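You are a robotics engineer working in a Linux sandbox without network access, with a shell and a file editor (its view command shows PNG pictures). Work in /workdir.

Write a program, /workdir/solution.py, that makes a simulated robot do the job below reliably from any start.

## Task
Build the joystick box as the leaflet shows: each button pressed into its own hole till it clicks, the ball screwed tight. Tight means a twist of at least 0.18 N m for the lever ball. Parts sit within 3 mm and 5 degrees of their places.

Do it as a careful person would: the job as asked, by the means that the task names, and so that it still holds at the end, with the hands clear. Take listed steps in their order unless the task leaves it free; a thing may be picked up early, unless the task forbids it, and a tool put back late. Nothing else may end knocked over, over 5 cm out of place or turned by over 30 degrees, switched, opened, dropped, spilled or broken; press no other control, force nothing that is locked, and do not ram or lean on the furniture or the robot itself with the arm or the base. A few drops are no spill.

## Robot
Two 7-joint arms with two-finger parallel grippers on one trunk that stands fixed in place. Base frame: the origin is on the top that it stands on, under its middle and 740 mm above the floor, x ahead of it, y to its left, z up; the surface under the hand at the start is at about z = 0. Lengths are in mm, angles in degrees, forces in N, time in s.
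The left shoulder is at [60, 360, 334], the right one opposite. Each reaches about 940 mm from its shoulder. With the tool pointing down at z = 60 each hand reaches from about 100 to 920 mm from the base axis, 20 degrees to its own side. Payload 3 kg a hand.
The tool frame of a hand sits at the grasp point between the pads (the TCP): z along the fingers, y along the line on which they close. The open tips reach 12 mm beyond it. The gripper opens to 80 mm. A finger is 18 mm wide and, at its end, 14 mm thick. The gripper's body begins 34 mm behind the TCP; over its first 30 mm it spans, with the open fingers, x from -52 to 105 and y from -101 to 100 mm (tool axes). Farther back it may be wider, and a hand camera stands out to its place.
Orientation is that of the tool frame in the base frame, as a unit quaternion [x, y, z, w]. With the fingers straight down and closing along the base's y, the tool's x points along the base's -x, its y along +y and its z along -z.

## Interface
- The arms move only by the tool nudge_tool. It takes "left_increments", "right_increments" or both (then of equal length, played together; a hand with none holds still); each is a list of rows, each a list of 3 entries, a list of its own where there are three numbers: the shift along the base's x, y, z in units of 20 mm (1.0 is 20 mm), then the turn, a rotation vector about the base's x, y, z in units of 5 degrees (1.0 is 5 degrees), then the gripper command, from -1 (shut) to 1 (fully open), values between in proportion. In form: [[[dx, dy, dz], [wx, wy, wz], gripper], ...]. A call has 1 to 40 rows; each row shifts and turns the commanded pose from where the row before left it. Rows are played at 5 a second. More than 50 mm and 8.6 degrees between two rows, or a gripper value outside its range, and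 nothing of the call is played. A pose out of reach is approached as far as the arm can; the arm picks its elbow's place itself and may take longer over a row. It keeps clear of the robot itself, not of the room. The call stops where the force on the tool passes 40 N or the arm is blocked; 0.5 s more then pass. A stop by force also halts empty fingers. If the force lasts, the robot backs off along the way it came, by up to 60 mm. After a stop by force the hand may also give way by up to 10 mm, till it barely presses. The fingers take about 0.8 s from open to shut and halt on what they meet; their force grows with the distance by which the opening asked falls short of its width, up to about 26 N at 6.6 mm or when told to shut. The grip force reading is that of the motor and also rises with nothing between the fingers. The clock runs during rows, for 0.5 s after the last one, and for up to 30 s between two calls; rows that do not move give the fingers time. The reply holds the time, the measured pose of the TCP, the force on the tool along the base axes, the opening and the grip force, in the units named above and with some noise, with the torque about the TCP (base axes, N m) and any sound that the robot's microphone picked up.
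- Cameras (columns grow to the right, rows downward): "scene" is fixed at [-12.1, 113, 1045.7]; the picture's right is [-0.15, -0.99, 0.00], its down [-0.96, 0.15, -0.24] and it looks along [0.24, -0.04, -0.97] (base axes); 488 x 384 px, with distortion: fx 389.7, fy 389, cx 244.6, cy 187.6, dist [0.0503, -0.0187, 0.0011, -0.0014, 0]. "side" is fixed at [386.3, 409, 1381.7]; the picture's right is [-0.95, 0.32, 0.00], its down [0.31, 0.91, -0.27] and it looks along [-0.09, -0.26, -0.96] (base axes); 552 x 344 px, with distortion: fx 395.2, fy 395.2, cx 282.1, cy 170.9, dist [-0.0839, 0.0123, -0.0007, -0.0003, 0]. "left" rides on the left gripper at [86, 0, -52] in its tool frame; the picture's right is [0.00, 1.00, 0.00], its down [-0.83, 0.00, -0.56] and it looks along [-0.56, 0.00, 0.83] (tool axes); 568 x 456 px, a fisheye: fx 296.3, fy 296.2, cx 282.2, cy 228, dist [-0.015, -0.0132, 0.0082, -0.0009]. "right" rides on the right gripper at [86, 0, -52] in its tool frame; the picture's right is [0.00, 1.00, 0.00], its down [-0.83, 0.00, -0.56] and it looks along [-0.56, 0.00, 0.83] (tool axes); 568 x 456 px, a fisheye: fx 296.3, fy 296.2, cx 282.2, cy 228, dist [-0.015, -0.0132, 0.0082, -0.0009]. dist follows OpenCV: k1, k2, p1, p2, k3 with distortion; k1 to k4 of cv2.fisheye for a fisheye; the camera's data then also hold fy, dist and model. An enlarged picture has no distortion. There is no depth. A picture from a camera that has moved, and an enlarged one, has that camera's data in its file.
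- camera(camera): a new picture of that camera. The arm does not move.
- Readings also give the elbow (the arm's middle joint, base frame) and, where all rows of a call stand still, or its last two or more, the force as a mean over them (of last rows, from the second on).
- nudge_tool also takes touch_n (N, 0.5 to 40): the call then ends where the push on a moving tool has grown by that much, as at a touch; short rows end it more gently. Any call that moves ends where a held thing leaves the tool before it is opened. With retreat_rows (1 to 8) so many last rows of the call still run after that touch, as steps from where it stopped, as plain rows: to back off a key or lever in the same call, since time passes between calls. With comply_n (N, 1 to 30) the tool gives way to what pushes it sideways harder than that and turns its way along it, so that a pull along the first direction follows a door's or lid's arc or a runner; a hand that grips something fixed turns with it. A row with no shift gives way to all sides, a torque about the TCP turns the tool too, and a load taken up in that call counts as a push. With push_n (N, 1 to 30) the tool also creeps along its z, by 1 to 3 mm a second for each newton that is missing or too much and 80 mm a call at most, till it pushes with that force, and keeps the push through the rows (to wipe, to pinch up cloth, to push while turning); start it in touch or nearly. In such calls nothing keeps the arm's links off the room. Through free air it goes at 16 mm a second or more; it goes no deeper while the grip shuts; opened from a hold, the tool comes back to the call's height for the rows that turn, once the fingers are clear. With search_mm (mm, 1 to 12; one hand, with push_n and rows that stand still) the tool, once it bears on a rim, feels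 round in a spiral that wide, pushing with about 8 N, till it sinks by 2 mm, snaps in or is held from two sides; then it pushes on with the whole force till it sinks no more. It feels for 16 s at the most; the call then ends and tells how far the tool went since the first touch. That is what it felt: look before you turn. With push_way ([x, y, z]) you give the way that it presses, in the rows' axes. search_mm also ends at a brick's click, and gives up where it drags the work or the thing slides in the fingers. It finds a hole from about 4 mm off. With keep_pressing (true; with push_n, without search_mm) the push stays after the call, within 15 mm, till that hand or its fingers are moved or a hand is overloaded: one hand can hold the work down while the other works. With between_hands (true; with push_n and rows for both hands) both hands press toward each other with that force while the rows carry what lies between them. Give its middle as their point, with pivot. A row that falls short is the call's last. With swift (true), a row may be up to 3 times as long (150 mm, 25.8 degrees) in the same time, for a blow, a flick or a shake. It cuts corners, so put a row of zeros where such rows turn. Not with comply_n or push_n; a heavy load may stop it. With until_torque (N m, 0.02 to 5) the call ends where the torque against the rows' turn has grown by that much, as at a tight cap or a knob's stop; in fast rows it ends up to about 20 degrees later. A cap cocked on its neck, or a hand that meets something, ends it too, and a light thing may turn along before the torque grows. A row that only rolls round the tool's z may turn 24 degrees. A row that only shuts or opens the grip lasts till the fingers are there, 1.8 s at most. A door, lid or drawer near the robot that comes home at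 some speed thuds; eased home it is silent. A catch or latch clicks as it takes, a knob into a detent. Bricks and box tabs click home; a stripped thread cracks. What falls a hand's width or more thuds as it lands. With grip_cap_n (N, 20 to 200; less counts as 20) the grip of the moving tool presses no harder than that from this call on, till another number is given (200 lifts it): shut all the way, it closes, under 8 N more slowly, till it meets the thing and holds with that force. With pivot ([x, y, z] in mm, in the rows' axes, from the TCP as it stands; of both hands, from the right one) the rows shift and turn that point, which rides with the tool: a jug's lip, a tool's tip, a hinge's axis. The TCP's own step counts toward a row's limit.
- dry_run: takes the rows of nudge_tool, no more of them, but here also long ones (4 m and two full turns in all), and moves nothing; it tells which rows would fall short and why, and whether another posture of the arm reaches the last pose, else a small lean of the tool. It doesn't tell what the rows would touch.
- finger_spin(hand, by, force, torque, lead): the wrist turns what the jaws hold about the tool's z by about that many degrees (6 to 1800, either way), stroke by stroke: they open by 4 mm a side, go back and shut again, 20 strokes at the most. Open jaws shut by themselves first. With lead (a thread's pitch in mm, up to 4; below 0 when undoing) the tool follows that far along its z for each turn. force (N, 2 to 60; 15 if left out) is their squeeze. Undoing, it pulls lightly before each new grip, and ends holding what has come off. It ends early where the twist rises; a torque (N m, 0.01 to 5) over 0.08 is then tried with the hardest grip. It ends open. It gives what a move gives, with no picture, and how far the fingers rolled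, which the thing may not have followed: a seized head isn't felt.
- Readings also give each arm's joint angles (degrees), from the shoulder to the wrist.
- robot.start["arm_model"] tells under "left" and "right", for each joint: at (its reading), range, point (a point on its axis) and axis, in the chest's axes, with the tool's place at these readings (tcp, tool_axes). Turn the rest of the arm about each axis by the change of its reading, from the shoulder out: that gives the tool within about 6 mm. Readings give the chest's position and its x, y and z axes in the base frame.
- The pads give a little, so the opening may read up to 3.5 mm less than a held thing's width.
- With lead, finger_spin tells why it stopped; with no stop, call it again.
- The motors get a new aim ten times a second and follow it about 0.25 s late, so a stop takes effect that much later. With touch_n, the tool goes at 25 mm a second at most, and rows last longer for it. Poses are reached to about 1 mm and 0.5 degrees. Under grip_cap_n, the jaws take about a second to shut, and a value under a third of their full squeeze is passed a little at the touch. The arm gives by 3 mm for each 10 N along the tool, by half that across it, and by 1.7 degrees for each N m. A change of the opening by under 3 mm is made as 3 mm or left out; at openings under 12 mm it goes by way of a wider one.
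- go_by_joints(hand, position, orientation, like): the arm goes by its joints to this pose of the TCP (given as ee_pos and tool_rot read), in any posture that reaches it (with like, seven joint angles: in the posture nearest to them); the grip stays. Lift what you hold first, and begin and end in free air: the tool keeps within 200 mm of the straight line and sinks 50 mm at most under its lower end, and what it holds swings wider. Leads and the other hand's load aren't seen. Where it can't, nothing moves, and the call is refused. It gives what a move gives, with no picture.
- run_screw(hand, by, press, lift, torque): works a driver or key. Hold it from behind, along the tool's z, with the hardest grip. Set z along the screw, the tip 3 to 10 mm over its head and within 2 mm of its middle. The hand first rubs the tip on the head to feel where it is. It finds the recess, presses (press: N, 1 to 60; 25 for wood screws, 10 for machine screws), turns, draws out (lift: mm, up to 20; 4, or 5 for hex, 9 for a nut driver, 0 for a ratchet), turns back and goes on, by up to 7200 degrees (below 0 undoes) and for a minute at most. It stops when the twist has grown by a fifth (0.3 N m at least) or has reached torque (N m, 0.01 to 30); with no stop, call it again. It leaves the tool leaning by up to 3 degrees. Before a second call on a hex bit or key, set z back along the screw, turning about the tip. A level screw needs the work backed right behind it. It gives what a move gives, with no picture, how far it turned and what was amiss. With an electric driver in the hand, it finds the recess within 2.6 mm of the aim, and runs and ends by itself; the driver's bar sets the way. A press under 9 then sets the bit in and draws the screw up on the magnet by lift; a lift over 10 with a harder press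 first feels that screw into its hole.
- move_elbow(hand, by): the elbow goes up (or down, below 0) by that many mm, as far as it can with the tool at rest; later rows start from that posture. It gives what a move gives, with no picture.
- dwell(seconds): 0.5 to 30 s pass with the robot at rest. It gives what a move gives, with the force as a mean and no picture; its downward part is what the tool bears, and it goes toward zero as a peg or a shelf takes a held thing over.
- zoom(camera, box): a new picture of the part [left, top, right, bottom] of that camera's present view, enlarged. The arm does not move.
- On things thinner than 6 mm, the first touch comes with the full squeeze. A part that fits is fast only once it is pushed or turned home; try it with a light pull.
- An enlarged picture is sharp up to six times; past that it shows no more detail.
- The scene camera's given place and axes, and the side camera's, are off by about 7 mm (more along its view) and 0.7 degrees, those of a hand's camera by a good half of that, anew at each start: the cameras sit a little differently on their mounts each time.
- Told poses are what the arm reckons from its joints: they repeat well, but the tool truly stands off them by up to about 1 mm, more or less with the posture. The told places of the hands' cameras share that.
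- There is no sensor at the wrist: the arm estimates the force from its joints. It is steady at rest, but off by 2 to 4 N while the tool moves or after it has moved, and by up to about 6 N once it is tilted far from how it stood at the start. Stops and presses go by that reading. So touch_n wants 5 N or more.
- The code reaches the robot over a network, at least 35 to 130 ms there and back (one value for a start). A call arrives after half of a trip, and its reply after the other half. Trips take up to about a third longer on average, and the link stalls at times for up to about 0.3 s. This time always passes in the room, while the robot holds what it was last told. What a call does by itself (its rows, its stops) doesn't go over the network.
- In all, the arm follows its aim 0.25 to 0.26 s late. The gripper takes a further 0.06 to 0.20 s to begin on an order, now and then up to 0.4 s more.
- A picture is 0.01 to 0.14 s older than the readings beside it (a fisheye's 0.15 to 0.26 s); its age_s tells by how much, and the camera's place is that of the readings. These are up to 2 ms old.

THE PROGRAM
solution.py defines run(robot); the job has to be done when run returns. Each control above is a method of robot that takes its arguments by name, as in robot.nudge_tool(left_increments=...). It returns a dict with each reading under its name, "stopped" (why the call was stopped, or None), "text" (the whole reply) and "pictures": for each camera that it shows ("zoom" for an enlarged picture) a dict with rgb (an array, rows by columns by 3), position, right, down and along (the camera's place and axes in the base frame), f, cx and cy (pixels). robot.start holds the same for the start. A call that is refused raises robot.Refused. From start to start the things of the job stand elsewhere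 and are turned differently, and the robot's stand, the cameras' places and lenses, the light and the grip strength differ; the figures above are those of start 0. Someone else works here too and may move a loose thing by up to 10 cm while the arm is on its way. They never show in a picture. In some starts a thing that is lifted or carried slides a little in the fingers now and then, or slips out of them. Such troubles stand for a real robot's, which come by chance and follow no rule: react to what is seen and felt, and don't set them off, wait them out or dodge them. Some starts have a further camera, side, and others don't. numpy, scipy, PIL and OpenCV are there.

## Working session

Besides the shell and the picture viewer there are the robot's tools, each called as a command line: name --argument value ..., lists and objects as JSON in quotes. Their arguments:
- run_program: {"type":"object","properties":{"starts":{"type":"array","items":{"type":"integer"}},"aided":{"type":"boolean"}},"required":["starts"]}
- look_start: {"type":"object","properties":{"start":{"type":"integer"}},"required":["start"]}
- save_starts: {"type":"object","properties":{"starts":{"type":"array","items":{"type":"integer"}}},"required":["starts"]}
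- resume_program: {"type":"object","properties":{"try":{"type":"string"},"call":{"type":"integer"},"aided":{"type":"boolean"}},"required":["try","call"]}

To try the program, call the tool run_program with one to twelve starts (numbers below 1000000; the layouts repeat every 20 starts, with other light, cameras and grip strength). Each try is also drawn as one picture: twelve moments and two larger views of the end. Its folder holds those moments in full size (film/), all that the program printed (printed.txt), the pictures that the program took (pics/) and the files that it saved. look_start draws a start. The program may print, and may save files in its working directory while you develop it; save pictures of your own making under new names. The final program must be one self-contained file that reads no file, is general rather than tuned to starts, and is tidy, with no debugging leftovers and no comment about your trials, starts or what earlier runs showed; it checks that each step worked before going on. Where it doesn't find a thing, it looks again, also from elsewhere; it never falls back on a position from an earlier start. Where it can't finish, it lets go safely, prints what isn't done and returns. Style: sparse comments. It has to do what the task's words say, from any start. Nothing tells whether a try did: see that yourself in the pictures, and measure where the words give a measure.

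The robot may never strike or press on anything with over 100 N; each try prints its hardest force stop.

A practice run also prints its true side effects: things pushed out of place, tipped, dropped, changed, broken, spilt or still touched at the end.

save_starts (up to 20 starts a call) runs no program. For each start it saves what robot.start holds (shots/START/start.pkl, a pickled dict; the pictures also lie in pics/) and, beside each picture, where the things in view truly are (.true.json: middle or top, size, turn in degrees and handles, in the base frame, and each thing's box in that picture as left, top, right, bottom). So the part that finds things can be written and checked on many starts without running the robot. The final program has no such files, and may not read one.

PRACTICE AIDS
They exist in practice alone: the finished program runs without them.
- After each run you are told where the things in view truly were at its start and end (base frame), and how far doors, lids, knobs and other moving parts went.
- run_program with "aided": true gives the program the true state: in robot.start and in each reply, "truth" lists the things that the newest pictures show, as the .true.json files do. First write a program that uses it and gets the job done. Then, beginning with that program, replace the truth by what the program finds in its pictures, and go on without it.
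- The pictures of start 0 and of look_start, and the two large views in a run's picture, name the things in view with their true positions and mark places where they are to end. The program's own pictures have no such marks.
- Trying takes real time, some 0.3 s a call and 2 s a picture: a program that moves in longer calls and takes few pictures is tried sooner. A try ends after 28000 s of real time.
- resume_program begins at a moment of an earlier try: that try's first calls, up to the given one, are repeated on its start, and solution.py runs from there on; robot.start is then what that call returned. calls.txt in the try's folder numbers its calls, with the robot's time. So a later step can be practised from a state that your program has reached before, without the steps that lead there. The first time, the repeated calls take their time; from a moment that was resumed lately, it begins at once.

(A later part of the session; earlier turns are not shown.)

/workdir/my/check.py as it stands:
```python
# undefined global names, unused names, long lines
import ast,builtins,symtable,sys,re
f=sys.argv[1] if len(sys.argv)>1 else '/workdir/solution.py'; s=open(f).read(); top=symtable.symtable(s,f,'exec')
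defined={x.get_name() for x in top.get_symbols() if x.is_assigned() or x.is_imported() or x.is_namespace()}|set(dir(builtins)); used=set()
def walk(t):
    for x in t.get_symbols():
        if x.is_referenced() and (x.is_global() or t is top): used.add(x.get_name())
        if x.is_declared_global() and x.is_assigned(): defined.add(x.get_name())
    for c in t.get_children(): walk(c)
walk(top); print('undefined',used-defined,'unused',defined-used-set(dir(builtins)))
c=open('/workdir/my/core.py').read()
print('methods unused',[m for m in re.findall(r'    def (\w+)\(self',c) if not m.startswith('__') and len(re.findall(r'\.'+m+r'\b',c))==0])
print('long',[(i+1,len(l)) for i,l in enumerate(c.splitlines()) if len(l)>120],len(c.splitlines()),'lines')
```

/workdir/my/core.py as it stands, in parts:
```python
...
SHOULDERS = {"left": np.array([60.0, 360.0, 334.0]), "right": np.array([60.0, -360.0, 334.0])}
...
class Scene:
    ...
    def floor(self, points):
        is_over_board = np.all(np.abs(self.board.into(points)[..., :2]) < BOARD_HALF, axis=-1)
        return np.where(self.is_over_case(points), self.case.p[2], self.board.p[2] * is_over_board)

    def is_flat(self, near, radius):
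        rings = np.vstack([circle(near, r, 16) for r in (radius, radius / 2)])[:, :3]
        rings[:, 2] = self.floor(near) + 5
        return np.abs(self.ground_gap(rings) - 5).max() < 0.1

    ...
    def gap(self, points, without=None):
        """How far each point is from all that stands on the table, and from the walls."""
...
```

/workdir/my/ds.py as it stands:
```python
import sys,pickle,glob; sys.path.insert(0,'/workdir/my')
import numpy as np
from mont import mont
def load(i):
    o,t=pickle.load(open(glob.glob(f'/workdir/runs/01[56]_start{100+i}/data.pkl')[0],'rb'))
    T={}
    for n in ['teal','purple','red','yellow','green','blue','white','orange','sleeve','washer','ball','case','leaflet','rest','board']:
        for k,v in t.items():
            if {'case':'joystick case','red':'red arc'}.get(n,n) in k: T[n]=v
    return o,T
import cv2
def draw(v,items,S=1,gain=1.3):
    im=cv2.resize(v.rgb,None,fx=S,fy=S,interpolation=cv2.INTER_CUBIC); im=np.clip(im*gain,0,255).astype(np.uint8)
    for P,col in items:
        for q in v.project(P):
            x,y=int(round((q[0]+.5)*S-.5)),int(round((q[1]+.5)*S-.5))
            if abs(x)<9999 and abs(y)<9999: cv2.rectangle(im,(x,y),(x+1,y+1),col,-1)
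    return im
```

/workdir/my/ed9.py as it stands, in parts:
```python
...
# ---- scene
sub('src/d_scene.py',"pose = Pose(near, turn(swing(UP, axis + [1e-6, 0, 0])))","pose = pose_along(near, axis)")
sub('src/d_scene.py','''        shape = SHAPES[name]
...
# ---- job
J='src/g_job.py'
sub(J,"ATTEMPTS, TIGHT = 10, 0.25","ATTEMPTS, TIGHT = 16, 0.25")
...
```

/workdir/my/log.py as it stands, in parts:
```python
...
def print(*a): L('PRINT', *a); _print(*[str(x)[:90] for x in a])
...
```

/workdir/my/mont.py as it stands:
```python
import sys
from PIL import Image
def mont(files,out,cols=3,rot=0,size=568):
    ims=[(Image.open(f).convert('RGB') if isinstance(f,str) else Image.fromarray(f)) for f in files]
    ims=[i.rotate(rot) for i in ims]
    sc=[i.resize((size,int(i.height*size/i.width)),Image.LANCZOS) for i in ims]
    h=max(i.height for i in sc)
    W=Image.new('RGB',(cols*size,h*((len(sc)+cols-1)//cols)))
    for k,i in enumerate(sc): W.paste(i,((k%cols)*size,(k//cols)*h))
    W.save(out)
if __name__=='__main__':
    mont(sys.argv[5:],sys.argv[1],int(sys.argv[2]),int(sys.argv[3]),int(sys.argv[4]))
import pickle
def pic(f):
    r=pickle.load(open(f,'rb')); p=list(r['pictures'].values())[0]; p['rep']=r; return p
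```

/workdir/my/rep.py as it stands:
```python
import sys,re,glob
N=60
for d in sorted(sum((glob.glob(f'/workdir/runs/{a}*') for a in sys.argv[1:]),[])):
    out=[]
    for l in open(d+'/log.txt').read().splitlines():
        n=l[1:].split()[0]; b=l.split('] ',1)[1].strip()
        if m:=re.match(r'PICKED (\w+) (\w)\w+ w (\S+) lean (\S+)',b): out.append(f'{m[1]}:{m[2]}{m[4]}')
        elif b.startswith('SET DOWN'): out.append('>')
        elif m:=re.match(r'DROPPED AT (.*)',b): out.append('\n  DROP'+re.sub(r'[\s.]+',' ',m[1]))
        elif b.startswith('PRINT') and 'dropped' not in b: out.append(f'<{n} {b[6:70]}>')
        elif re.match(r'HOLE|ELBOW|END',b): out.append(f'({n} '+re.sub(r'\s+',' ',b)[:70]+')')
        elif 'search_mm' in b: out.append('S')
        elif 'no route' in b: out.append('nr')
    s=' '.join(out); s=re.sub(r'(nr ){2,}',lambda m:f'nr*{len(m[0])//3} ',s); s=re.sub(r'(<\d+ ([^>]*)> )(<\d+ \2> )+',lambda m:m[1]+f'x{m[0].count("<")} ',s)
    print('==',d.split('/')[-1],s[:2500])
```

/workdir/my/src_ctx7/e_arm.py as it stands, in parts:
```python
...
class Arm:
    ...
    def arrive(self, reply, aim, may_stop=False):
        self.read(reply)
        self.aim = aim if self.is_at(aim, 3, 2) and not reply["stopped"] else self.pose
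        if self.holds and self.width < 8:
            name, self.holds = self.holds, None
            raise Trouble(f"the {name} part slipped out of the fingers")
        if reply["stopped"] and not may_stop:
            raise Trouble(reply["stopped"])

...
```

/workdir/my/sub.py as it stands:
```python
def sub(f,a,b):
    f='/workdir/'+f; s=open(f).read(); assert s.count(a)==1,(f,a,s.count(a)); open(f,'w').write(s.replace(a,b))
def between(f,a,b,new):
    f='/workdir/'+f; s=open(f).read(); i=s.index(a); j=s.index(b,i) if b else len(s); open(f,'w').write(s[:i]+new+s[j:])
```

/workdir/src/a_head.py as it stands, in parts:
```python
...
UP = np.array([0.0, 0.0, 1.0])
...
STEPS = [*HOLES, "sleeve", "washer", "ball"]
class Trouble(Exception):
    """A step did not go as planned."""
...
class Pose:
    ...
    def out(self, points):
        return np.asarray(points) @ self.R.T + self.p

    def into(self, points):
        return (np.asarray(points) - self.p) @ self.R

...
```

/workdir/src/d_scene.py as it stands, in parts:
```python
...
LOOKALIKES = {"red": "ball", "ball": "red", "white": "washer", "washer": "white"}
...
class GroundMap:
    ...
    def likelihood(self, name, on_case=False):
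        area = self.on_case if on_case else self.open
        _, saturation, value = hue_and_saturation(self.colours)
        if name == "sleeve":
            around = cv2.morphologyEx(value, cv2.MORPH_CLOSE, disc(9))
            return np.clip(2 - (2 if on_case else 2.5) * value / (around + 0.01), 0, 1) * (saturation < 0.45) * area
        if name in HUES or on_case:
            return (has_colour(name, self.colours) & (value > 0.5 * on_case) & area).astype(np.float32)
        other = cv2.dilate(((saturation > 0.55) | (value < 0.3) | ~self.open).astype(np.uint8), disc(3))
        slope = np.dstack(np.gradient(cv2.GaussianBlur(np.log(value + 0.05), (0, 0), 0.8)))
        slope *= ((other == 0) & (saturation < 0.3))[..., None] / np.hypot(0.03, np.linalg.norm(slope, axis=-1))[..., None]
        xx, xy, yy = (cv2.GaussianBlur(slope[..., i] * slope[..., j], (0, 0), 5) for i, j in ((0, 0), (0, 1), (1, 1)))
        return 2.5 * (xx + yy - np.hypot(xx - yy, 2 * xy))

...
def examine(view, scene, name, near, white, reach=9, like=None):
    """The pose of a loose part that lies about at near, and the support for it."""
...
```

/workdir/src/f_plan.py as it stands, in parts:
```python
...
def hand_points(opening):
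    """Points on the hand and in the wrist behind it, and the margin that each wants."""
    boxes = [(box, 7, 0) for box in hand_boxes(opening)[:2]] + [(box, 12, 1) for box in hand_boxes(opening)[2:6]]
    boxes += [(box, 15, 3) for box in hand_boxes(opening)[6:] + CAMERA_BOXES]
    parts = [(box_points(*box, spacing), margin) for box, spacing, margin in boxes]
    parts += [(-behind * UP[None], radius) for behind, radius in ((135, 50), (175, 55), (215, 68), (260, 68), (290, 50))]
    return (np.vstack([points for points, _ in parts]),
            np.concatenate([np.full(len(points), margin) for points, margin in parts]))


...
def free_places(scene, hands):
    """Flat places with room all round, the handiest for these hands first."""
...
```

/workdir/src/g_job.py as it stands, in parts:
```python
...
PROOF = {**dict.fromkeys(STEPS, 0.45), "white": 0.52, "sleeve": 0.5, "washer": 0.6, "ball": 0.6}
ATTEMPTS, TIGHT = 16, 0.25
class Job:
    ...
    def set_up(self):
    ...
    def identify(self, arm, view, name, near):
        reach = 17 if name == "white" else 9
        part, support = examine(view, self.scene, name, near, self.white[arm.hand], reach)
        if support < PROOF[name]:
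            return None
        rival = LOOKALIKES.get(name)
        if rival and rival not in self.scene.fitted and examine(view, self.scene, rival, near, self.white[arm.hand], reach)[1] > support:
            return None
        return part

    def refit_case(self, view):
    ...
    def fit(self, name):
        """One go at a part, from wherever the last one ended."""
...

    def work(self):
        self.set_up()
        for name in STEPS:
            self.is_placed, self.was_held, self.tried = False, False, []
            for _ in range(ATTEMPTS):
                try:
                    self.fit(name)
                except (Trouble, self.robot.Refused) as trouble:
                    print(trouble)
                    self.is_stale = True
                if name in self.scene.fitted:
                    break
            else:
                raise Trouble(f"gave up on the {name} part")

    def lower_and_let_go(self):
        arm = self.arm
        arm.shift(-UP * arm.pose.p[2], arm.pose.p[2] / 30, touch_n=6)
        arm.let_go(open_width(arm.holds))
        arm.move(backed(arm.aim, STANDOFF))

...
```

```bash
cd /workdir && ls runs | tail -12; d=$(ls -d runs/032*601*); ls $d $d/film | head -40; python3 my/rep.py 032_601 032*601 | cut -c1-1500
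```

```text
031_start603
031_start604
031_start605
031_start607
032_start506
032_start515
032_start518
032_start600
032_start601
032_start603
032_start605
032_start607
runs/032_start601:
calls.txt
dump.pkl
film
film.png
log.txt
pics
printed.txt
solution.py
states.pkl

runs/032_start601/film:
00_0s.png
01_43s.png
02_91s.png
03_135s.png
04_210s.png
05_327s.png
06_503s.png
07_674s.png
08_833s.png
09_973s.png
10_1197s.png
11_1398s.png
== 032_start601 teal:l0 purple:l-0 red:l0 yellow:l-0 green:l-0 blue:r60 > blue:r0 white:l0 orange:l-100 > orange:l-40 <587 the orange part slipped out of the fingers> <650 the orange part was not found> x14 <1426 gave up on the orange part> <1426 not done: orange, sleeve, washer, ball> (1438 END 7 cpu 309 mem 611)
```

View /workdir/runs/032_start601/film/11_1398s.png

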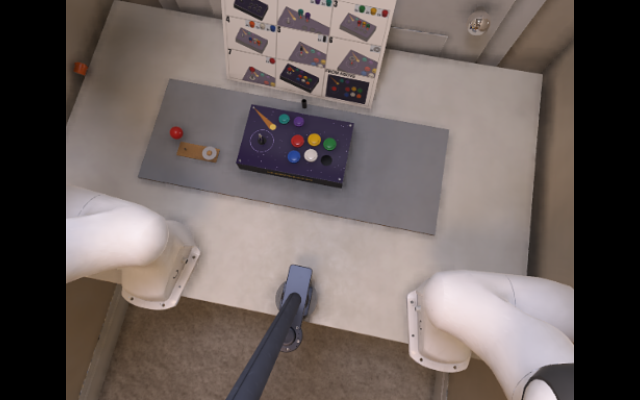

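```bash
cd /workdir && grep -n "orange" runs/032_start601/log.txt | sed -n 1,40p | cut -c1-200; grep -h -B3 "slipped" runs/0[23]*/log.txt | grep -v dry | cut -c1-220 | tail -60
```

```text
19:[108 86]   examine orange  [ 255.9 -343.3   16.1] tilt 83 sup 0.74 err [-1.1  1.7  0.1] 82
133:[494 506]   examine orange like [ 257.4 -346.    16.3] tilt 83 sup 0.81 err [ 0.4 -1.   0.3] 82
136:[499 515] PICKED orange left w 32.9 lean -100 q [ 45.7  49.   29.6  95.8 -17.9  26.8  -9.1]
139:[566 604]   examine orange like [447.9 579.2  16.2] tilt 83 sup 0.88 err [-0.1  0.2  0.2] 83
142:[571 612] PICKED orange left w 32.9 lean -40 q [-12.5  29.4  -1.6 119.9 -31.3  66.9 -24. ]
144:[587 622] PRINT the orange part slipped out of the fingers
148:[611 642]   examine orange  [447.7 187.8  74. ] tilt 0 sup 0.10 err [ -54.3 -546.2   61. ] 76
149:[641 670]   examine orange  [415.8 181.7  74. ] tilt 0 sup 0.10 err [ -86.2 -552.3   61. ] 76
150:[642 670]   examine orange  [433.7 210.1  74. ] tilt 0 sup 0.11 err [ -68.3 -523.9   61. ] 76
151:[650 680] PRINT the orange part was not found
155:[666 693]   examine orange  [446.9 186.8  74. ] tilt 0 sup 0.10 err [ -55.1 -547.2   61. ] 76
156:[699 722]   examine orange  [415.9 181.4  74. ] tilt 0 sup 0.10 err [ -86.1 -552.6   61. ] 76
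157:[700 722]   examine orange  [431.3 207.6  74. ] tilt 0 sup 0.10 err [ -70.7 -526.4   61. ] 76
158:[708 731]   examine orange  [444.3 189.4  74. ] tilt 0 sup 0.11 err [ -57.7 -544.6   61. ] 76
159:[708 731] PRINT the orange part was not found
163:[724 746]   examine orange  [447.7 187.3  74. ] tilt 0 sup 0.10 err [ -54.3 -546.7   61. ] 76
164:[762 778]   examine orange  [415.9 181.2  74. ] tilt 0 sup 0.10 err [ -86.1 -552.8   61. ] 76
165:[763 778]   examine orange  [431.4 207.6  74. ] tilt 0 sup 0.10 err [ -70.6 -526.4   61. ] 76
166:[770 787] PRINT the orange part was not found
170:[786 799]   examine orange  [447.  187.1  74. ] tilt 0 sup 0.10 err [ -55.  -546.9   61. ] 76
171:[827 833]   examine orange  [415.7 181.6  74. ] tilt 0 sup 0.10 err [ -86.3 -552.4   61. ] 76
172:[828 833]   examine orange  [431.2 207.6  74. ] tilt 0 sup 0.10 err [ -70.8 -526.4   61. ] 76
173:[836 844] PRINT the orange part was not found
177:[887 886]   examine orange  [416.  180.9  74. ] tilt 0 sup 0.10 err [ -86.  -553.1   61. ] 76
178:[888 886]   examine orange  [434.  209.8  74. ] tilt 0 sup 0.10 err [ -68.  -524.2   61. ] 76
179:[896 896] PRINT the orange part was not found
183:[912 910]   examine orange  [447.7 187.4  74. ] tilt 0 sup 0.10 err [ -54.3 -546.6   61. ] 76
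184:[947 941]   examine orange  [415.9 181.4  74. ] tilt 0 sup 0.10 err [ -86.1 -552.6   61. ] 76
185:[948 941]   examine orange  [431.3 207.5  74. ] tilt 0 sup 0.10 err [ -70.7 -526.5   61. ] 76
186:[955 949] PRINT the orange part was not found
190:[1009 993]   examine orange  [415.9 181.3  74. ] tilt 0 sup 0.10 err [ -86.1 -552.7   61. ] 76
191:[1010 993]   examine orange  [431.5 207.9  74. ] tilt 0 sup 0.10 err [ -70.5 -526.1   61. ] 76
192:[1018 1003] PRINT the orange part was not found
196:[1068 1043]   examine orange  [416.  181.4  74. ] tilt 0 sup 0.10 err [ -86.  -552.6   61. ] 76
197:[1069 1043]   examine orange  [431.4 207.5  74. ] tilt 0 sup 0.10 err [ -70.6 -526.5   61. ] 76
198:[1078 1054]   examine orange  [444.5 189.5  74. ] tilt 0 sup 0.10 err [ -57.5 -544.5   61. ] 76
199:[1078 1054] PRINT the orange part was not found
203:[1094 1070]   examine orange  [447.  186.7  74. ] tilt 0 sup 0.10 err [ -55.  -547.3   61. ] 76
204:[1129 1102]   examine orange  [416.  181.5  74. ] tilt 0 sup 0.10 err [ -86.  -552.5   61. ] 76
205:[1130 1102]   examine orange  [431.3 207.6  74. ] tilt 0 sup 0.10 err [ -70.7 -526.4   61. ] 76
--
[297 341]     settled [-0.2  0.3 -0.9] aim [0. 0. 0.] rot [-0.1 -0.  -0. ]
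[300 346] PICKED purple right w 23.8 lean 85 q [ 41.8  34.1   1.2 106.3  -2.1  39.4  49.9]
[305 372]      nudge_tool {} [533.5, 72.5, 102.4] F [0.4, 0.6, -3.2] w 0.0 None stopped in row 1 (right hand): the held thing left the tool; the commanded pose  []
[305 372] PRINT the purple part slipped out of the fingers
--
[1097 1164] PICKED ball left w 33.2 lean -0 q [ 13.6   3.3  -1.8 160.    1.2  16.8 -49.8]
[1125 1193] HOLE [ 0. 10.  0.] tilt 105 15
[1137 1224]      nudge_tool {} [526.3, 287.2, 156.8] F [-2.5, -1.3, 1.1] w 0.0 thud stopped in row 13 (left hand): the held thing left the tool; the commanded pose  []
[1137 1224] PRINT the ball part slipped out of the fingers
--
[1465 1698] PICKED ball left w 32.8 lean 120 q [ -5.   20.8   2.2 132.3 -37.3  48.2 -32.4]
[1479 1714] HOLE [ 4.8  0.  -8.8] tilt 44 45
[1486 1724]      nudge_tool {} [522.6, 346.8, 128.9] F [0.6, -2.7, -1.1] w 0.0 thud stopped in row 16 (left hand): the held thing left the tool; the commanded pose  []
[1486 1724] PRINT the ball part slipped out of the fingers
--
[107 110]     settled [ 0.1 -0.2 -0.5] aim [0. 0. 0.] rot [0.1 0.  0.2]
[110 115] PICKED teal right w 26.6 lean -0 q [ 23.5   0.    0.8 161.2   0.7  18.7 -48.8]
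[114 117]      nudge_tool {} [433.4, -139.8, 110.1] F [-0.6, -0.3, -1.3] w 0.0 None stopped in row 4 (right hand): the held thing left the tool; the commanded pose  []
[114 117] PRINT the teal part slipped out of the fingers
--
[597 642]      nudge_tool {'touch_n': 10} [499.3, -490.1, 16.3] F [0.1, 2.8, -1.1] w 47.2 None  []
[597 642]     settled [-0.  -0.1  0.4] aim [0. 0. 0.] rot [ 0.1 -0.   0.1]
[600 647]      nudge_tool {} [520.3, -498.2, 68.8] F [0.7, 2.2, 1.6] w 5.1 None stopped in row 5 (right hand): the held thing left the tool; the commanded pose  []
[600 647] PRINT the ball part slipped out of the fingers
--
[253 285]      nudge_tool {'touch_n': 10} [390.7, 196.4, 26.5] F [-1.4, -0.5, 0.7] w 46.9 None  []
[253 285]     settled [-0.1  0.3  0.5] aim [0. 0. 0.] rot [0.1 0.1 0. ]
[256 291]      nudge_tool {} [391.1, 210.5, 93.2] F [-0.6, -0.4, -2.6] w 7.8 None stopped in row 8 (right hand): the held thing left the tool; the commanded pose  []
[256 291] PRINT the ball part slipped out of the fingers
--
[646 621]      nudge_tool {'touch_n': 10} [519.8, 54.7, 35.9] F [0.7, 0.7, 0.8] w 26.0 None  []
[646 621]     settled [ 0.4 -0.5 -0.1] aim [ 0.  0. -0.] rot [ 0.1 -0.1 -0. ]
[649 626]      nudge_tool {} [519.2, 54.9, 104.1] F [0.0, 0.4, -0.2] w 0.0 None stopped in row 8 (left hand): the held thing left the tool; the commanded pose i []
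[649 626] PRINT the sleeve part slipped out of the fingers
--
[676 654]     settled [ 0.6  0.2 -0.1] aim [0. 0. 0.] rot [0.  0.2 0.2]
[679 659] PICKED sleeve left w 13.2 lean 10 q [ 29.9  24.9   1.6 119.7   9.4  43.1  37. ]
[683 662]      nudge_tool {} [373.8, 72.3, 149.1] F [1.4, 0.4, 0.9] w 0.0 None stopped in row 12 (left hand): the held thing left the tool; the commanded pose  []
[683 662] PRINT the sleeve part slipped out of the fingers
--
[531 547]     settled [ 0.1  0.5 -0.2] aim [0. 0. 0.] rot [-0.1  0.   0.2]
[534 552]      nudge_tool {} [118.3, -127.8, 97.2] F [-0.6, -0.2, -1.0] w 22.8 None stopped in row 8 (left hand): the held thing left the tool; the commanded pose i []
[534 552] PRINT stopped in row 8 (left hand): the held thing left the tool; the commanded pose is now the measured one
[536 558] PRINT the white part slipped out of the fingers
--
[632 694]      nudge_tool {'touch_n': 10} [448.7, 584.2, 28.2] F [0.4, 0.7, 0.0] w 46.0 None  []
[632 694]     settled [0.  0.2 0.2] aim [0. 0. 0.] rot [ 0.1  0.  -0.1]
[635 699]      nudge_tool {} [448.0, 584.3, 93.5] F [-1.3, 1.4, -1.0] w 0.0 None stopped in row 7 (left hand): the held thing left the tool; the commanded pose i []
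[635 699] PRINT the white part slipped out of the fingers
--
[568 607]     settled [ 0.4  0.1 -0.6] aim [0. 0. 0.] rot [-0.1  0.2 -0. ]
[571 612] PICKED orange left w 32.9 lean -40 q [-12.5  29.4  -1.6 119.9 -31.3  66.9 -24. ]
[587 622]      nudge_tool {} [500.6, 542.1, 78.3] F [0.4, 1.3, -0.4] w 4.8 None stopped in row 3 (left hand): the held thing left the tool; the commanded pose i []
[587 622] PRINT the orange part slipped out of the fingers
--
[237 294]     settled [ 0.3  0.4 -0.2] aim [1.4 0.5 0.4] rot [-0.1 -0.1  0.2]
[240 299] PICKED red left w 32.8 lean -80 q [ 37.8  25.2  36.4 131.9 -35.   31.4 -72.2]
[252 342]      nudge_tool {} [480.9, 529.7, 31.9] F [-1.7, 0.5, 1.4] w 0.0 None stopped in row 5 (left hand): the held thing left the tool; the commanded pose i []
[252 342] PRINT the red part slipped out of the fingers
```

```bash
cd /workdir && cat my/sim.py | head -80; cat my/ld.py; grep -h "SET DOWN" runs/03[02]*/log.txt runs/027*/log.txt | awk '{print $5,$6,$7,$8}' | sort | uniq -c | sort -k1nr | head -40 | tr '\n' ';'
```

```text
# kinematic dry simulation of the planner: true scenes, no pictures
from itertools import islice
from ds import *; import core; from core import *; import time,copy
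from multiprocessing import Pool
np.set_printoptions(precision=0, suppress=True, linewidth=220)
S=pickle.load(open('scenes.pkl','rb')); F=pickle.load(open('fits.pkl','rb'))
class Fake:
    class Refused(Exception): pass
    def __init__(s,i):
        s.start=pickle.load(open(f'/workdir/shots/{i}/start.pkl','rb')); s.r={k:v for k,v in s.start.items() if k!='pictures'}; s.t=0
    def run(s,h,rows):
        a=s.job.arms[h]; T=a.aim; path=[]
        for d,w,g in rows: T=T.nudged(np.r_[np.array(d)*20,np.array(w)*5]); path.append(T)
        return a,path,a.chain.track(a.angles,path)
    def dry_run(s,**k):
        (key,rows),=k.items(); a,path,q=s.run(key.split('_')[0],rows); P=np.vstack([T.out(hand_points(46)[0]) for T in path[-1:]])
        bad=min(cylinder_gap(P-x,92,-400,60).min() for x in SHOULDERS.values())<0
        return {'text':'would fall short; no clear posture' if bad else 'ok'}
    def nudge_tool(s,**k):
        key=[x for x in k if 'incr' in x][0]; h=key.split('_')[0]; a,path,q=s.run(h,k[key]); s.t+=len(path)/5+.6
        if s.job.scene.board:
            g=clearance(s.job.scene,*a.chain.balls(q)).min(); m=a.chain.margins(q).min()
            if g<-3 or m<0.5: s.out.append(f'!!{h[0]} arm{g:.0f} mg{m:.0f} {path[-1].p}')
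        w=(k[key][-1][2]+1)*40
        if w<1 and (a.holds or s.picking): w=HANDLING[a.holds or s.picking].width-1
        s.r.update({h+'_ee_pos':path[-1].p,h+'_tool_rot':Rotation.from_matrix(path[-1].R).as_quat(),h+'_joint angles':q[-1],h+'_grip_width':w,'heard':'snap' if k.get('touch_n')==30 else None}); return s.r
    def go_by_joints(s,hand,position,orientation,like):
        s.t+=1+np.abs(np.array(like)-s.r[hand+'_joint angles']).max()/45; h=hand
        s.r.update({h+'_ee_pos':position,h+'_tool_rot':orientation,h+'_joint angles':like,'heard':None}); return s.r
    def finger_spin(s,**k): return {**s.r,'stopped':'torque asked'}
def one(arg):
    i,seed=arg; rb=Fake(i); rb.out=out=[]; rb.picking=None; sc=copy.deepcopy(S[i]); truth={r[1]:r[2] for r in F if r[0]==i}; t0=time.time()
    if seed:
        rng=np.random.default_rng(seed*100+i); sc.loose=truth
        for n in rng.choice(STEPS[:9],3,replace=False):
            for _ in range(99):
                p=truth[n].p*[1,1,0]+np.r_[rng.uniform(-90,90,2),0]; p[2]=sc.floor(p)
                if sc.gap(p[None]+UP*15,n)[0]>35 and sc.is_flat(p,22) and p[0]>60:
                    truth[n]=sc.resting(n,p+UP*15,-UP,UP if rng.random()<.4 else tilted(90 if n=='sleeve' else 83,rng.uniform(0,360))); break
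    class J(Job):
        def set_up(s):
            for a in s.arms.values(): a.move(Pose(np.r_[a.pose.p[:2], 400], a.pose.R), 45)
            next(s.tour()); s.scene=sc; sc.loose=dict(truth)
            for a in s.arms.values():
                s.use(a); side=1 if a.hand=='left' else -1
                for yaw,pitch in ((55, 5), (0, 32), (-85, 5)):
                    try: s.travel(a,facing(sc.case.out([-10,0,0]),215,tool_axes(side*yaw,pitch)))
                    except Trouble: out.append(f'cal{a.hand[0]}{yaw}')
        def survey(s,w):
            list(islice(s.tour(),4)); s.is_stale=False
            if w and w not in sc.loose: raise Trouble('lost')
        def look_closely(s,n,e): return e
        def measure_held(s,v): return True
        def refit_case(s,v): pass
        def find_on_seat(s,n): return 0
        def pick(s,n):
            rb.picking=n; p=sc.loose[n]; Job.pick(s,n); rb.picking=None; l=lean_in_hand(s.arm.held.axis)
            if abs(l)>20 or NR[0]: out.append(f'{n}({p.p[0]:.0f},{p.p[1]:.0f},t{angle(p.axis,UP):.0f}){s.arm.hand[0]}{l:.0f}'+(f' nr{NR[0]}' if NR[0] else '')); NR[0]=0
        def set_down(s):
            n=s.arm.holds; Job.set_down(s); p=sc.loose[n]; out.append(f'>{n[:2]}({p.p[0]:.0f},{p.p[1]:.0f},t{angle(p.axis,UP):.0f})')
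    NR=[0]
    def fr(*a):
        r=find_route(*a); NR[0]+=r is None; return r
    core.find_route=fr; core.print=lambda *a: out.append('**'+' '.join(map(str,a)))
    Arm.look=lambda s:None; Arm.zoom=lambda s,*a:None
    rb.job=j=J(rb)
    try: j.work()
    except Trouble as t: out.append('FAIL '+str(t))
    j.withdraw()
    if not all(a.is_at(PARKING[a.hand],10,5) for a in j.arms.values()): out.append('NOT PARKED')
    print(f'L{i} {time.time()-t0:.0f}s/{rb.t:.0f}s',' '.join(out)[:420],flush=True)
if __name__=='__main__':
    seed=int(sys.argv[1])
    with Pool(2) as p: p.map(one,[(int(i),seed) for i in sys.argv[2:] or range(20)],1)
import pickle,glob,re,sys,numpy as np,cv2
import core; from core import *
np.set_printoptions(precision=2, suppress=True, linewidth=200)
PP=lambda t: t and Pose(*t)
def mkview(d):
    v=View.__new__(View); v.__dict__.update(d); v.rgb=cv2.imdecode(d['rgb'],1); v.light=cv2.GaussianBlur((v.rgb/np.float32(255))**2.2,(0,0),0.9)
    v.tool=Pose(*d['tool']); v.eye=Pose(*d['eye']); v.screens=[(v.tool,a,b) for a,b in d['screens']]; return v
def mkscene(d):
    s=Scene(); s.case,s.board,s.leaflet=PP(d['case']),PP(d['board']),PP(d['leaflet']); s.fitted=list(d['fitted'])
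    if d.get('rest'): s.rest=(PP(d['rest'][0]),d['rest'][1])
    s.loose={n:PP(p) for n,p in d.get('loose',{}).items()}; return s
def draw(v,name,pose,im=None,k=1,col=(0,255,0)):
    im=cv2.resize(v.rgb,None,fx=k,fy=k,interpolation=cv2.INTER_CUBIC) if im is None else im
    if pose is not None:
        e=SHAPES[name].outline(pose.into(v.eye.p))
        for x,y in (v.project(pose.out(e[:,:3]))+.5)*k-.5: cv2.circle(im,(int(round(x)),int(round(y))),1,col,-1)
    return im
def sheet(ims,path,cols=4,size=400):
    ims=[cv2.resize(i,(size,int(size*i.shape[0]/i.shape[1])),interpolation=cv2.INTER_AREA) for i in ims]; h=max(i.shape[0] for i in ims)
    ims=[np.pad(i,((0,h-i.shape[0]),(0,0),(0,0))) for i in ims]; ims+=[ims[0]*0]*(-len(ims)%cols)
    cv2.imwrite(path,np.vstack([np.hstack(ims[i:i+cols]) for i in range(0,len(ims),cols)])[...,::-1])
def dumps(*pre):
    for p in pre:
        for d in sorted(glob.glob(f'/workdir/runs/{p}*')):
            try: D=pickle.load(open(d+'/dump.pkl','rb'))
            except FileNotFoundError: continue
            for e in D: e['run']=d.split('/')[-1]; yield e
import json
CAMERA_PLACE,CAMERA_AXES=CAMERA.p,CAMERA.R
def picview(f,mount=np.zeros(6),opening=80):
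    j=json.load(open(f[:-4]+'.json')); j['rgb']=cv2.imread(f)[...,::-1].copy()
    R=np.array([j['right'],j['down'],j['along']]).T@CAMERA_AXES.T
    return View(j,np.array(j['position'])-R@CAMERA_PLACE,mount,opening)
      1 [ 200.1 -141.2 91.5];      1 [ 455.3 -466. 58.4];      1 [ 460.1 -136.7 76.1];      1 [ 460.5 -140. 78.2];      1 [ 464.8 -462.4 66.5];      1 [ 473.2 -447.9 58.6];      1 [ 479.7 -421.3 76.1];      1 [ 497.8 -440.6 59.4];      1 [ 497.9 -490.5 81.8];      1 [ 498.2 -490.6 81.9];      1 [ 506.9 -464.7 78.5];      1 [ 509.9 -446.6 61.7];      1 [ 512.2 -365.8 68.8];      1 [ 514.5 -310.3 62.9];      1 [397.6 634.8 88.4] ;      1 [403. 631.5 87.1] ;      1 [409.2 531.3 66.2] ;      1 [423.3 529.6 66. ];      1 [423.8 591.7 89.1] ;      1 [423.9 591.7 89.2] ;      1 [424.2 534.7 58.1] ;      1 [424.7 599. 80. ];      1 [428. 518.9 91. ];      1 [430.6 409.2 68.1] ;      1 [438.4 522.9 90. ];      1 [440.9 589. 88.2] ;      1 [447.6 490.2 67.1] ;      1 [449.1 549.1 80. ];      1 [449.5 458.5 94.4] ;      1 [450.8 584.3 81.6] ;      1 [450.9 537.6 61.2] ;      1 [451.7 583.3 85.7] ;      1 [457.2 580.8 87.3] ;      1 [460.4 458.3 84.2] ;      1 [461.1 526.3 81.6] ;      1 [461.3 508.8 85.5] ;      1 [462.3 533.9 69.2] ;      1 [462.8 540.7 84.7] ;      1 [464.3 371.2 92.5] ;      1 [465.4 584.6 83.5] ;
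```

```bash
cd /workdir/my && cat > fp.py <<'E'
from ds import *; import core; from core import *; import copy
np.set_printoptions(precision=0, suppress=True, linewidth=220)
S=pickle.load(open('scenes.pkl','rb')); F=pickle.load(open('fits.pkl','rb'))
def fp(scene,hands,k):
    local=np.array([[x, y, 0] for x in range(-250, 260, 25) for y in range(-500, 501, 25)])
    grid = scene.board.out(local)
    grid[:, 2] = scene.floor(grid)
    gaps = scene.gap(grid + UP * 15)
    reaches = np.array([np.linalg.norm((grid - SHOULDERS[hand])[:, :2], axis=1) for hand in hands])
    cost = np.abs(reaches - 450).max(0) + 4 * np.maximum(0, 120 - gaps) + k*np.maximum(0,np.abs(local[:,1])-300)
    places = []
    for i in np.argsort(cost):
        if gaps[i] > 35 and scene.is_flat(grid[i], 36) and all(np.linalg.norm(grid[i] - at) > 60 for at,_ in places):
            places.append((grid[i],gaps[i]))
        if len(places)>=4: break
    return ' '.join(f'({scene.board.into(p)[0]:.0f},{scene.board.into(p)[1]:.0f}|{g:.0f})' for p,g in places)
for i in (0,1,5,7,9,10,11,13):
    sc=copy.deepcopy(S[i]); sc.loose={r[1]:r[2] for r in F if r[0]==i and r[1] in STEPS[4:]}
    for h in ('left','right'):
        print(i,sc.board.p[:2],h[0],fp(sc,[h],0),'  ||  ',fp(sc,[h],1.5))
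E
python3 fp.py
```

```text
0 [375. 134.] l (75,450|134) (25,500|136) (100,350|111) (150,450|186)   ||   (100,325|112) (-75,-300|122) (200,325|113) (-200,-50|125)
0 [375. 134.] r (-200,-50|125) (125,-500|136) (175,-450|131) (-250,-0|134)   ||   (-200,-50|125) (-250,-0|134) (-200,50|123) (-25,-250|104)
1 [377.  85.] l (75,500|136) (125,450|170) (-250,-200|118) (-0,500|136)   ||   (-250,-200|118) (100,300|99) (0,-275|131) (100,225|80)
1 [377.  85.] r (100,-275|118) (-250,50|118) (200,-450|123) (200,-375|130)   ||   (100,-275|118) (-250,50|118) (25,-275|135) (200,-300|120)
5 [375.  84.] l (75,500|136) (125,450|156) (-250,-225|125) (0,500|136)   ||   (-250,-225|125) (-75,-250|109) (-200,25|123) (250,325|111)
5 [375.  84.] r (125,-500|136) (-225,25|131) (175,-450|136) (50,-500|136)   ||   (-225,25|131) (-200,100|123) (225,-325|119) (-50,-250|110)
7 [375.  83.] l (75,500|136) (-200,-150|126) (125,450|139) (-250,-200|122)   ||   (-200,-150|126) (-250,-200|122) (-200,-75|118) (100,300|106)
7 [375.  83.] r (125,-500|136) (-200,-25|118) (175,-450|181) (-250,25|114)   ||   (-200,-25|118) (-250,25|114) (-200,-100|118) (200,-325|125)
9 [375. -15.] l (125,475|132) (-200,-50|124) (200,375|161) (200,450|162)   ||   (-200,-50|124) (200,300|158) (-250,-100|105) (-200,25|118)
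9 [375. -15.] r (-200,100|126) (125,-500|116) (-250,150|133) (175,-450|142)   ||   (-200,100|126) (-250,150|133) (-200,25|118) (-200,200|122)
10 [325.  84.] l (125,500|136) (175,450|179) (200,375|127) (50,500|136)   ||   (225,300|108) (200,375|127) (-25,-275|134) (-200,25|116)
10 [325.  84.] r (175,-500|136) (200,-425|116) (-200,25|116) (125,-450|115)   ||   (-200,25|116) (-250,75|114) (-25,-275|134) (225,-400|115)
11 [375. 134.] l (75,450|169) (-200,-200|124) (25,500|136) (-250,-250|121)   ||   (-200,-200|124) (-250,-250|121) (-200,-125|104) (-200,-300|106)
11 [375. 134.] r (150,-500|123) (200,-450|126) (-250,-50|101) (-200,-150|118)   ||   (-250,-50|101) (-200,-150|118) (50,-250|99) (-250,25|110)
13 [374. -16.] l (125,475|151) (-200,-50|115) (-250,-100|119) (200,425|137)   ||   (-200,-50|115) (-250,-100|119) (-200,25|117) (75,300|107)
13 [374. -16.] r (125,-450|151) (-200,100|127) (75,-500|136) (-250,150|133)   ||   (-200,100|127) (-250,150|133) (-200,25|117) (-200,200|122)
```

```bash
cd /workdir/my && cat > e1.py <<'E'
from sub import *
between('src/f_plan.py','def free_places(scene, hands):','    places = []\n','''def free_places(scene, hands):
    """Flat places with room all round and far from the table's edges, the handiest for these hands first."""
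    on_board = np.array([[x, y, 0] for x in range(-150, 260, 25) for y in range(-500, 501, 25)])
    grid = scene.board.out(on_board)
    grid[:, 2] = scene.floor(grid)
    gaps = scene.gap(grid + UP * 15)
    reaches = np.array([np.linalg.norm((grid - SHOULDERS[hand])[:, :2], axis=1) for hand in hands])
    cost = np.abs(reaches - 450).max(0) + 3 * np.maximum(0, 120 - gaps)
    cost += 1.2 * np.maximum(0, np.abs(on_board[:, :2]) - [140, 300]).sum(1)
''')
E
cat sub.py; python3 e1.py && cd .. && python3 my/build.py log && python3 my/check.py; sed -n '/^def free_places/,/^def placings/p' src/f_plan.py
```

```text
def sub(f,a,b):
    f='/workdir/'+f; s=open(f).read(); assert s.count(a)==1,(f,a,s.count(a)); open(f,'w').write(s.replace(a,b))
def between(f,a,b,new):
    f='/workdir/'+f; s=open(f).read(); i=s.index(a); j=s.index(b,i) if b else len(s); open(f,'w').write(s[:i]+new+s[j:])
undefined set() unused {'collections', 'button'}
methods unused []
long [(621, 123), (1047, 121), (1449, 137)] 1760 lines
def free_places(scene, hands):
    """Flat places with room all round and far from the table's edges, the handiest for these hands first."""
    on_board = np.array([[x, y, 0] for x in range(-150, 260, 25) for y in range(-500, 501, 25)])
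    grid = scene.board.out(on_board)
    grid[:, 2] = scene.floor(grid)
    gaps = scene.gap(grid + UP * 15)
    reaches = np.array([np.linalg.norm((grid - SHOULDERS[hand])[:, :2], axis=1) for hand in hands])
    cost = np.abs(reaches - 450).max(0) + 3 * np.maximum(0, 120 - gaps)
    cost += 1.2 * np.maximum(0, np.abs(on_board[:, :2]) - [140, 300]).sum(1)
    places = []
    for i in np.argsort(cost):
        if gaps[i] > 35 and scene.is_flat(grid[i], 36) and all(np.linalg.norm(grid[i] - at) > 60 for at in places):
            places.append(grid[i])
    return places[:8]


def placings(scene, arm, arms):
```

```bash
cd /workdir/my && timeout 570 python3 sim.py 0 0 1 5 7 9 10 11 13 14 16 17 12 15 2>&1 | cut -c1-330
```

```text
L0 19s/531s teal(317,-280,t86)r65 >te(325,-165,t0)
L1 58s/635s blue(432,-344,t83)r60 >bl(474,-191,t0) orange(256,-345,t83)l-100 >or(480,384,t83) orange(480,384,t83)l65 >or(480,384,t0)
L5 57s/617s red(194,-145,t83)l-80 >re(476,534,t83) red(476,534,t83)l60 >re(476,534,t0) yellow(440,-344,t83)r60 >ye(324,-166,t0)
L9 53s/631s yellow(301,-445,t83)r65 >ye(475,-315,t0) green(198,-220,t83)l-85 >gr(474,260,t83) green(474,260,t83)l-35 >gr(574,285,t0)
L7 80s/622s red(194,-154,t83)l-80 >re(473,384,t83) red(473,384,t83)l-35 >re(473,384,t0) white(196,-260,t83)l-85 >wh(473,384,t83) white(473,384,t83)l-35 >wh(473,384,t0)
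L11 20s/553s blue(403,-288,t80)r60 >bl(425,-116,t0)
L10 58s/588s white(151,-130,t83)l-85 >wh(299,-191,t83) white(299,-191,t83)l65 nr3 >wh(225,-166,t0)
L13 51s/599s red(199,-288,t83)l-95 >re(449,284,t83) red(449,284,t83)l-35 >re(449,284,t0) yellow(350,-435,t83)r60 >ye(499,-466,t0)
L14 83s/698s teal(243,-353,t83)l-96 >te(424,410,t83) teal(424,410,t83)l55 >te(424,410,t0) red(149,-270,t83)l-95 >re(424,410,t83) red(424,410,t83)l-35 >re(524,435,t0) >ba(425,-215,t0)
L16 79s/588s red(196,-207,t83)l-83 >re(479,483,t83) red(479,483,t83)l65 >re(479,483,t0) orange(195,-249,t83)l-85 >or(350,-141,t83) orange(350,-141,t83)l-35 >or(275,-116,t0)
L12 17s/524s 
L17 47s/545s green(155,16,t82)l-77 >gr(524,384,t83) green(524,384,t83)l65 >gr(524,384,t0)
L15 39s/581s orange(293,-330,t21)l-20 sleeve(535,241,t64)l-74 >sl(474,384,t90) sleeve(474,384,t90)l75 ball(276,459,t0)l50 >ba(274,-166,t0)
```

```bash
cd /workdir/my && cat > e2.py <<'E'
from sub import *
sub('src/e_arm.py','''        if self.holds and self.width < 8:
''','''        if self.holds and (self.width < 8 or "left the tool" in (reply["stopped"] or "")):
''')
between('src/g_job.py','    def work(self):','    def lower_and_let_go','''    def persist(self, name):
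        """Tries a step until it is done, or until the same trouble keeps coming back."""
        self.is_placed, self.was_held, self.tried, troubles = False, False, [], []
        for _ in range(ATTEMPTS):
            try:
                self.fit(name)
            except (Trouble, self.robot.Refused) as trouble:
                print(trouble)
                troubles.append(str(trouble))
                self.is_stale = True
            if name in self.scene.fitted:
                return
            if troubles and troubles[-5:] == troubles[-1:] * 5:
                break
        raise Trouble(f"gave up on the {name} part")

    def work(self):
        self.set_up()
        for name in STEPS:
            self.persist(name)

''')
sub('src/g_job.py','''        reach = 17 if name == "white" else 9
        part, support = examine(view, self.scene, name, near, self.white[arm.hand], reach)
        if support < PROOF[name]:
            return None
        rival = LOOKALIKES.get(name)
        if rival and rival not in self.scene.fitted and examine(view, self.scene, rival, near, self.white[arm.hand], reach)[1] > support:
            return None
        return part
''','''        scene, white, reach = self.scene, self.white[arm.hand], 17 if name == "white" else 9
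        part, support = examine(view, scene, name, near, white, reach)
        if support < PROOF[name]:
            return None
        rival = LOOKALIKES.get(name)
        if rival and rival not in scene.fitted and examine(view, scene, rival, near, white, reach)[1] > support:
            return None
        return part
''')
sub('src/d_scene.py','''        slope *= ((other == 0) & (saturation < 0.3))[..., None] / np.hypot(0.03, np.linalg.norm(slope, axis=-1))[..., None]
''','''        slope *= (((other == 0) & (saturation < 0.3)) / np.hypot(0.03, np.linalg.norm(slope, axis=-1)))[..., None]
''')
sub('src/f_plan.py','''    parts += [(-behind * UP[None], radius) for behind, radius in ((135, 50), (175, 55), (215, 68), (260, 68), (290, 50))]
''','''    wrist = ((135, 50), (175, 55), (215, 68), (260, 68), (290, 50))
    parts += [(-behind * UP[None], radius) for behind, radius in wrist]
''')
E
python3 e2.py && cd .. && python3 my/build.py log && python3 my/check.py
```

```text
undefined set() unused {'button', 'collections'}
methods unused []
long [] 1767 lines
```

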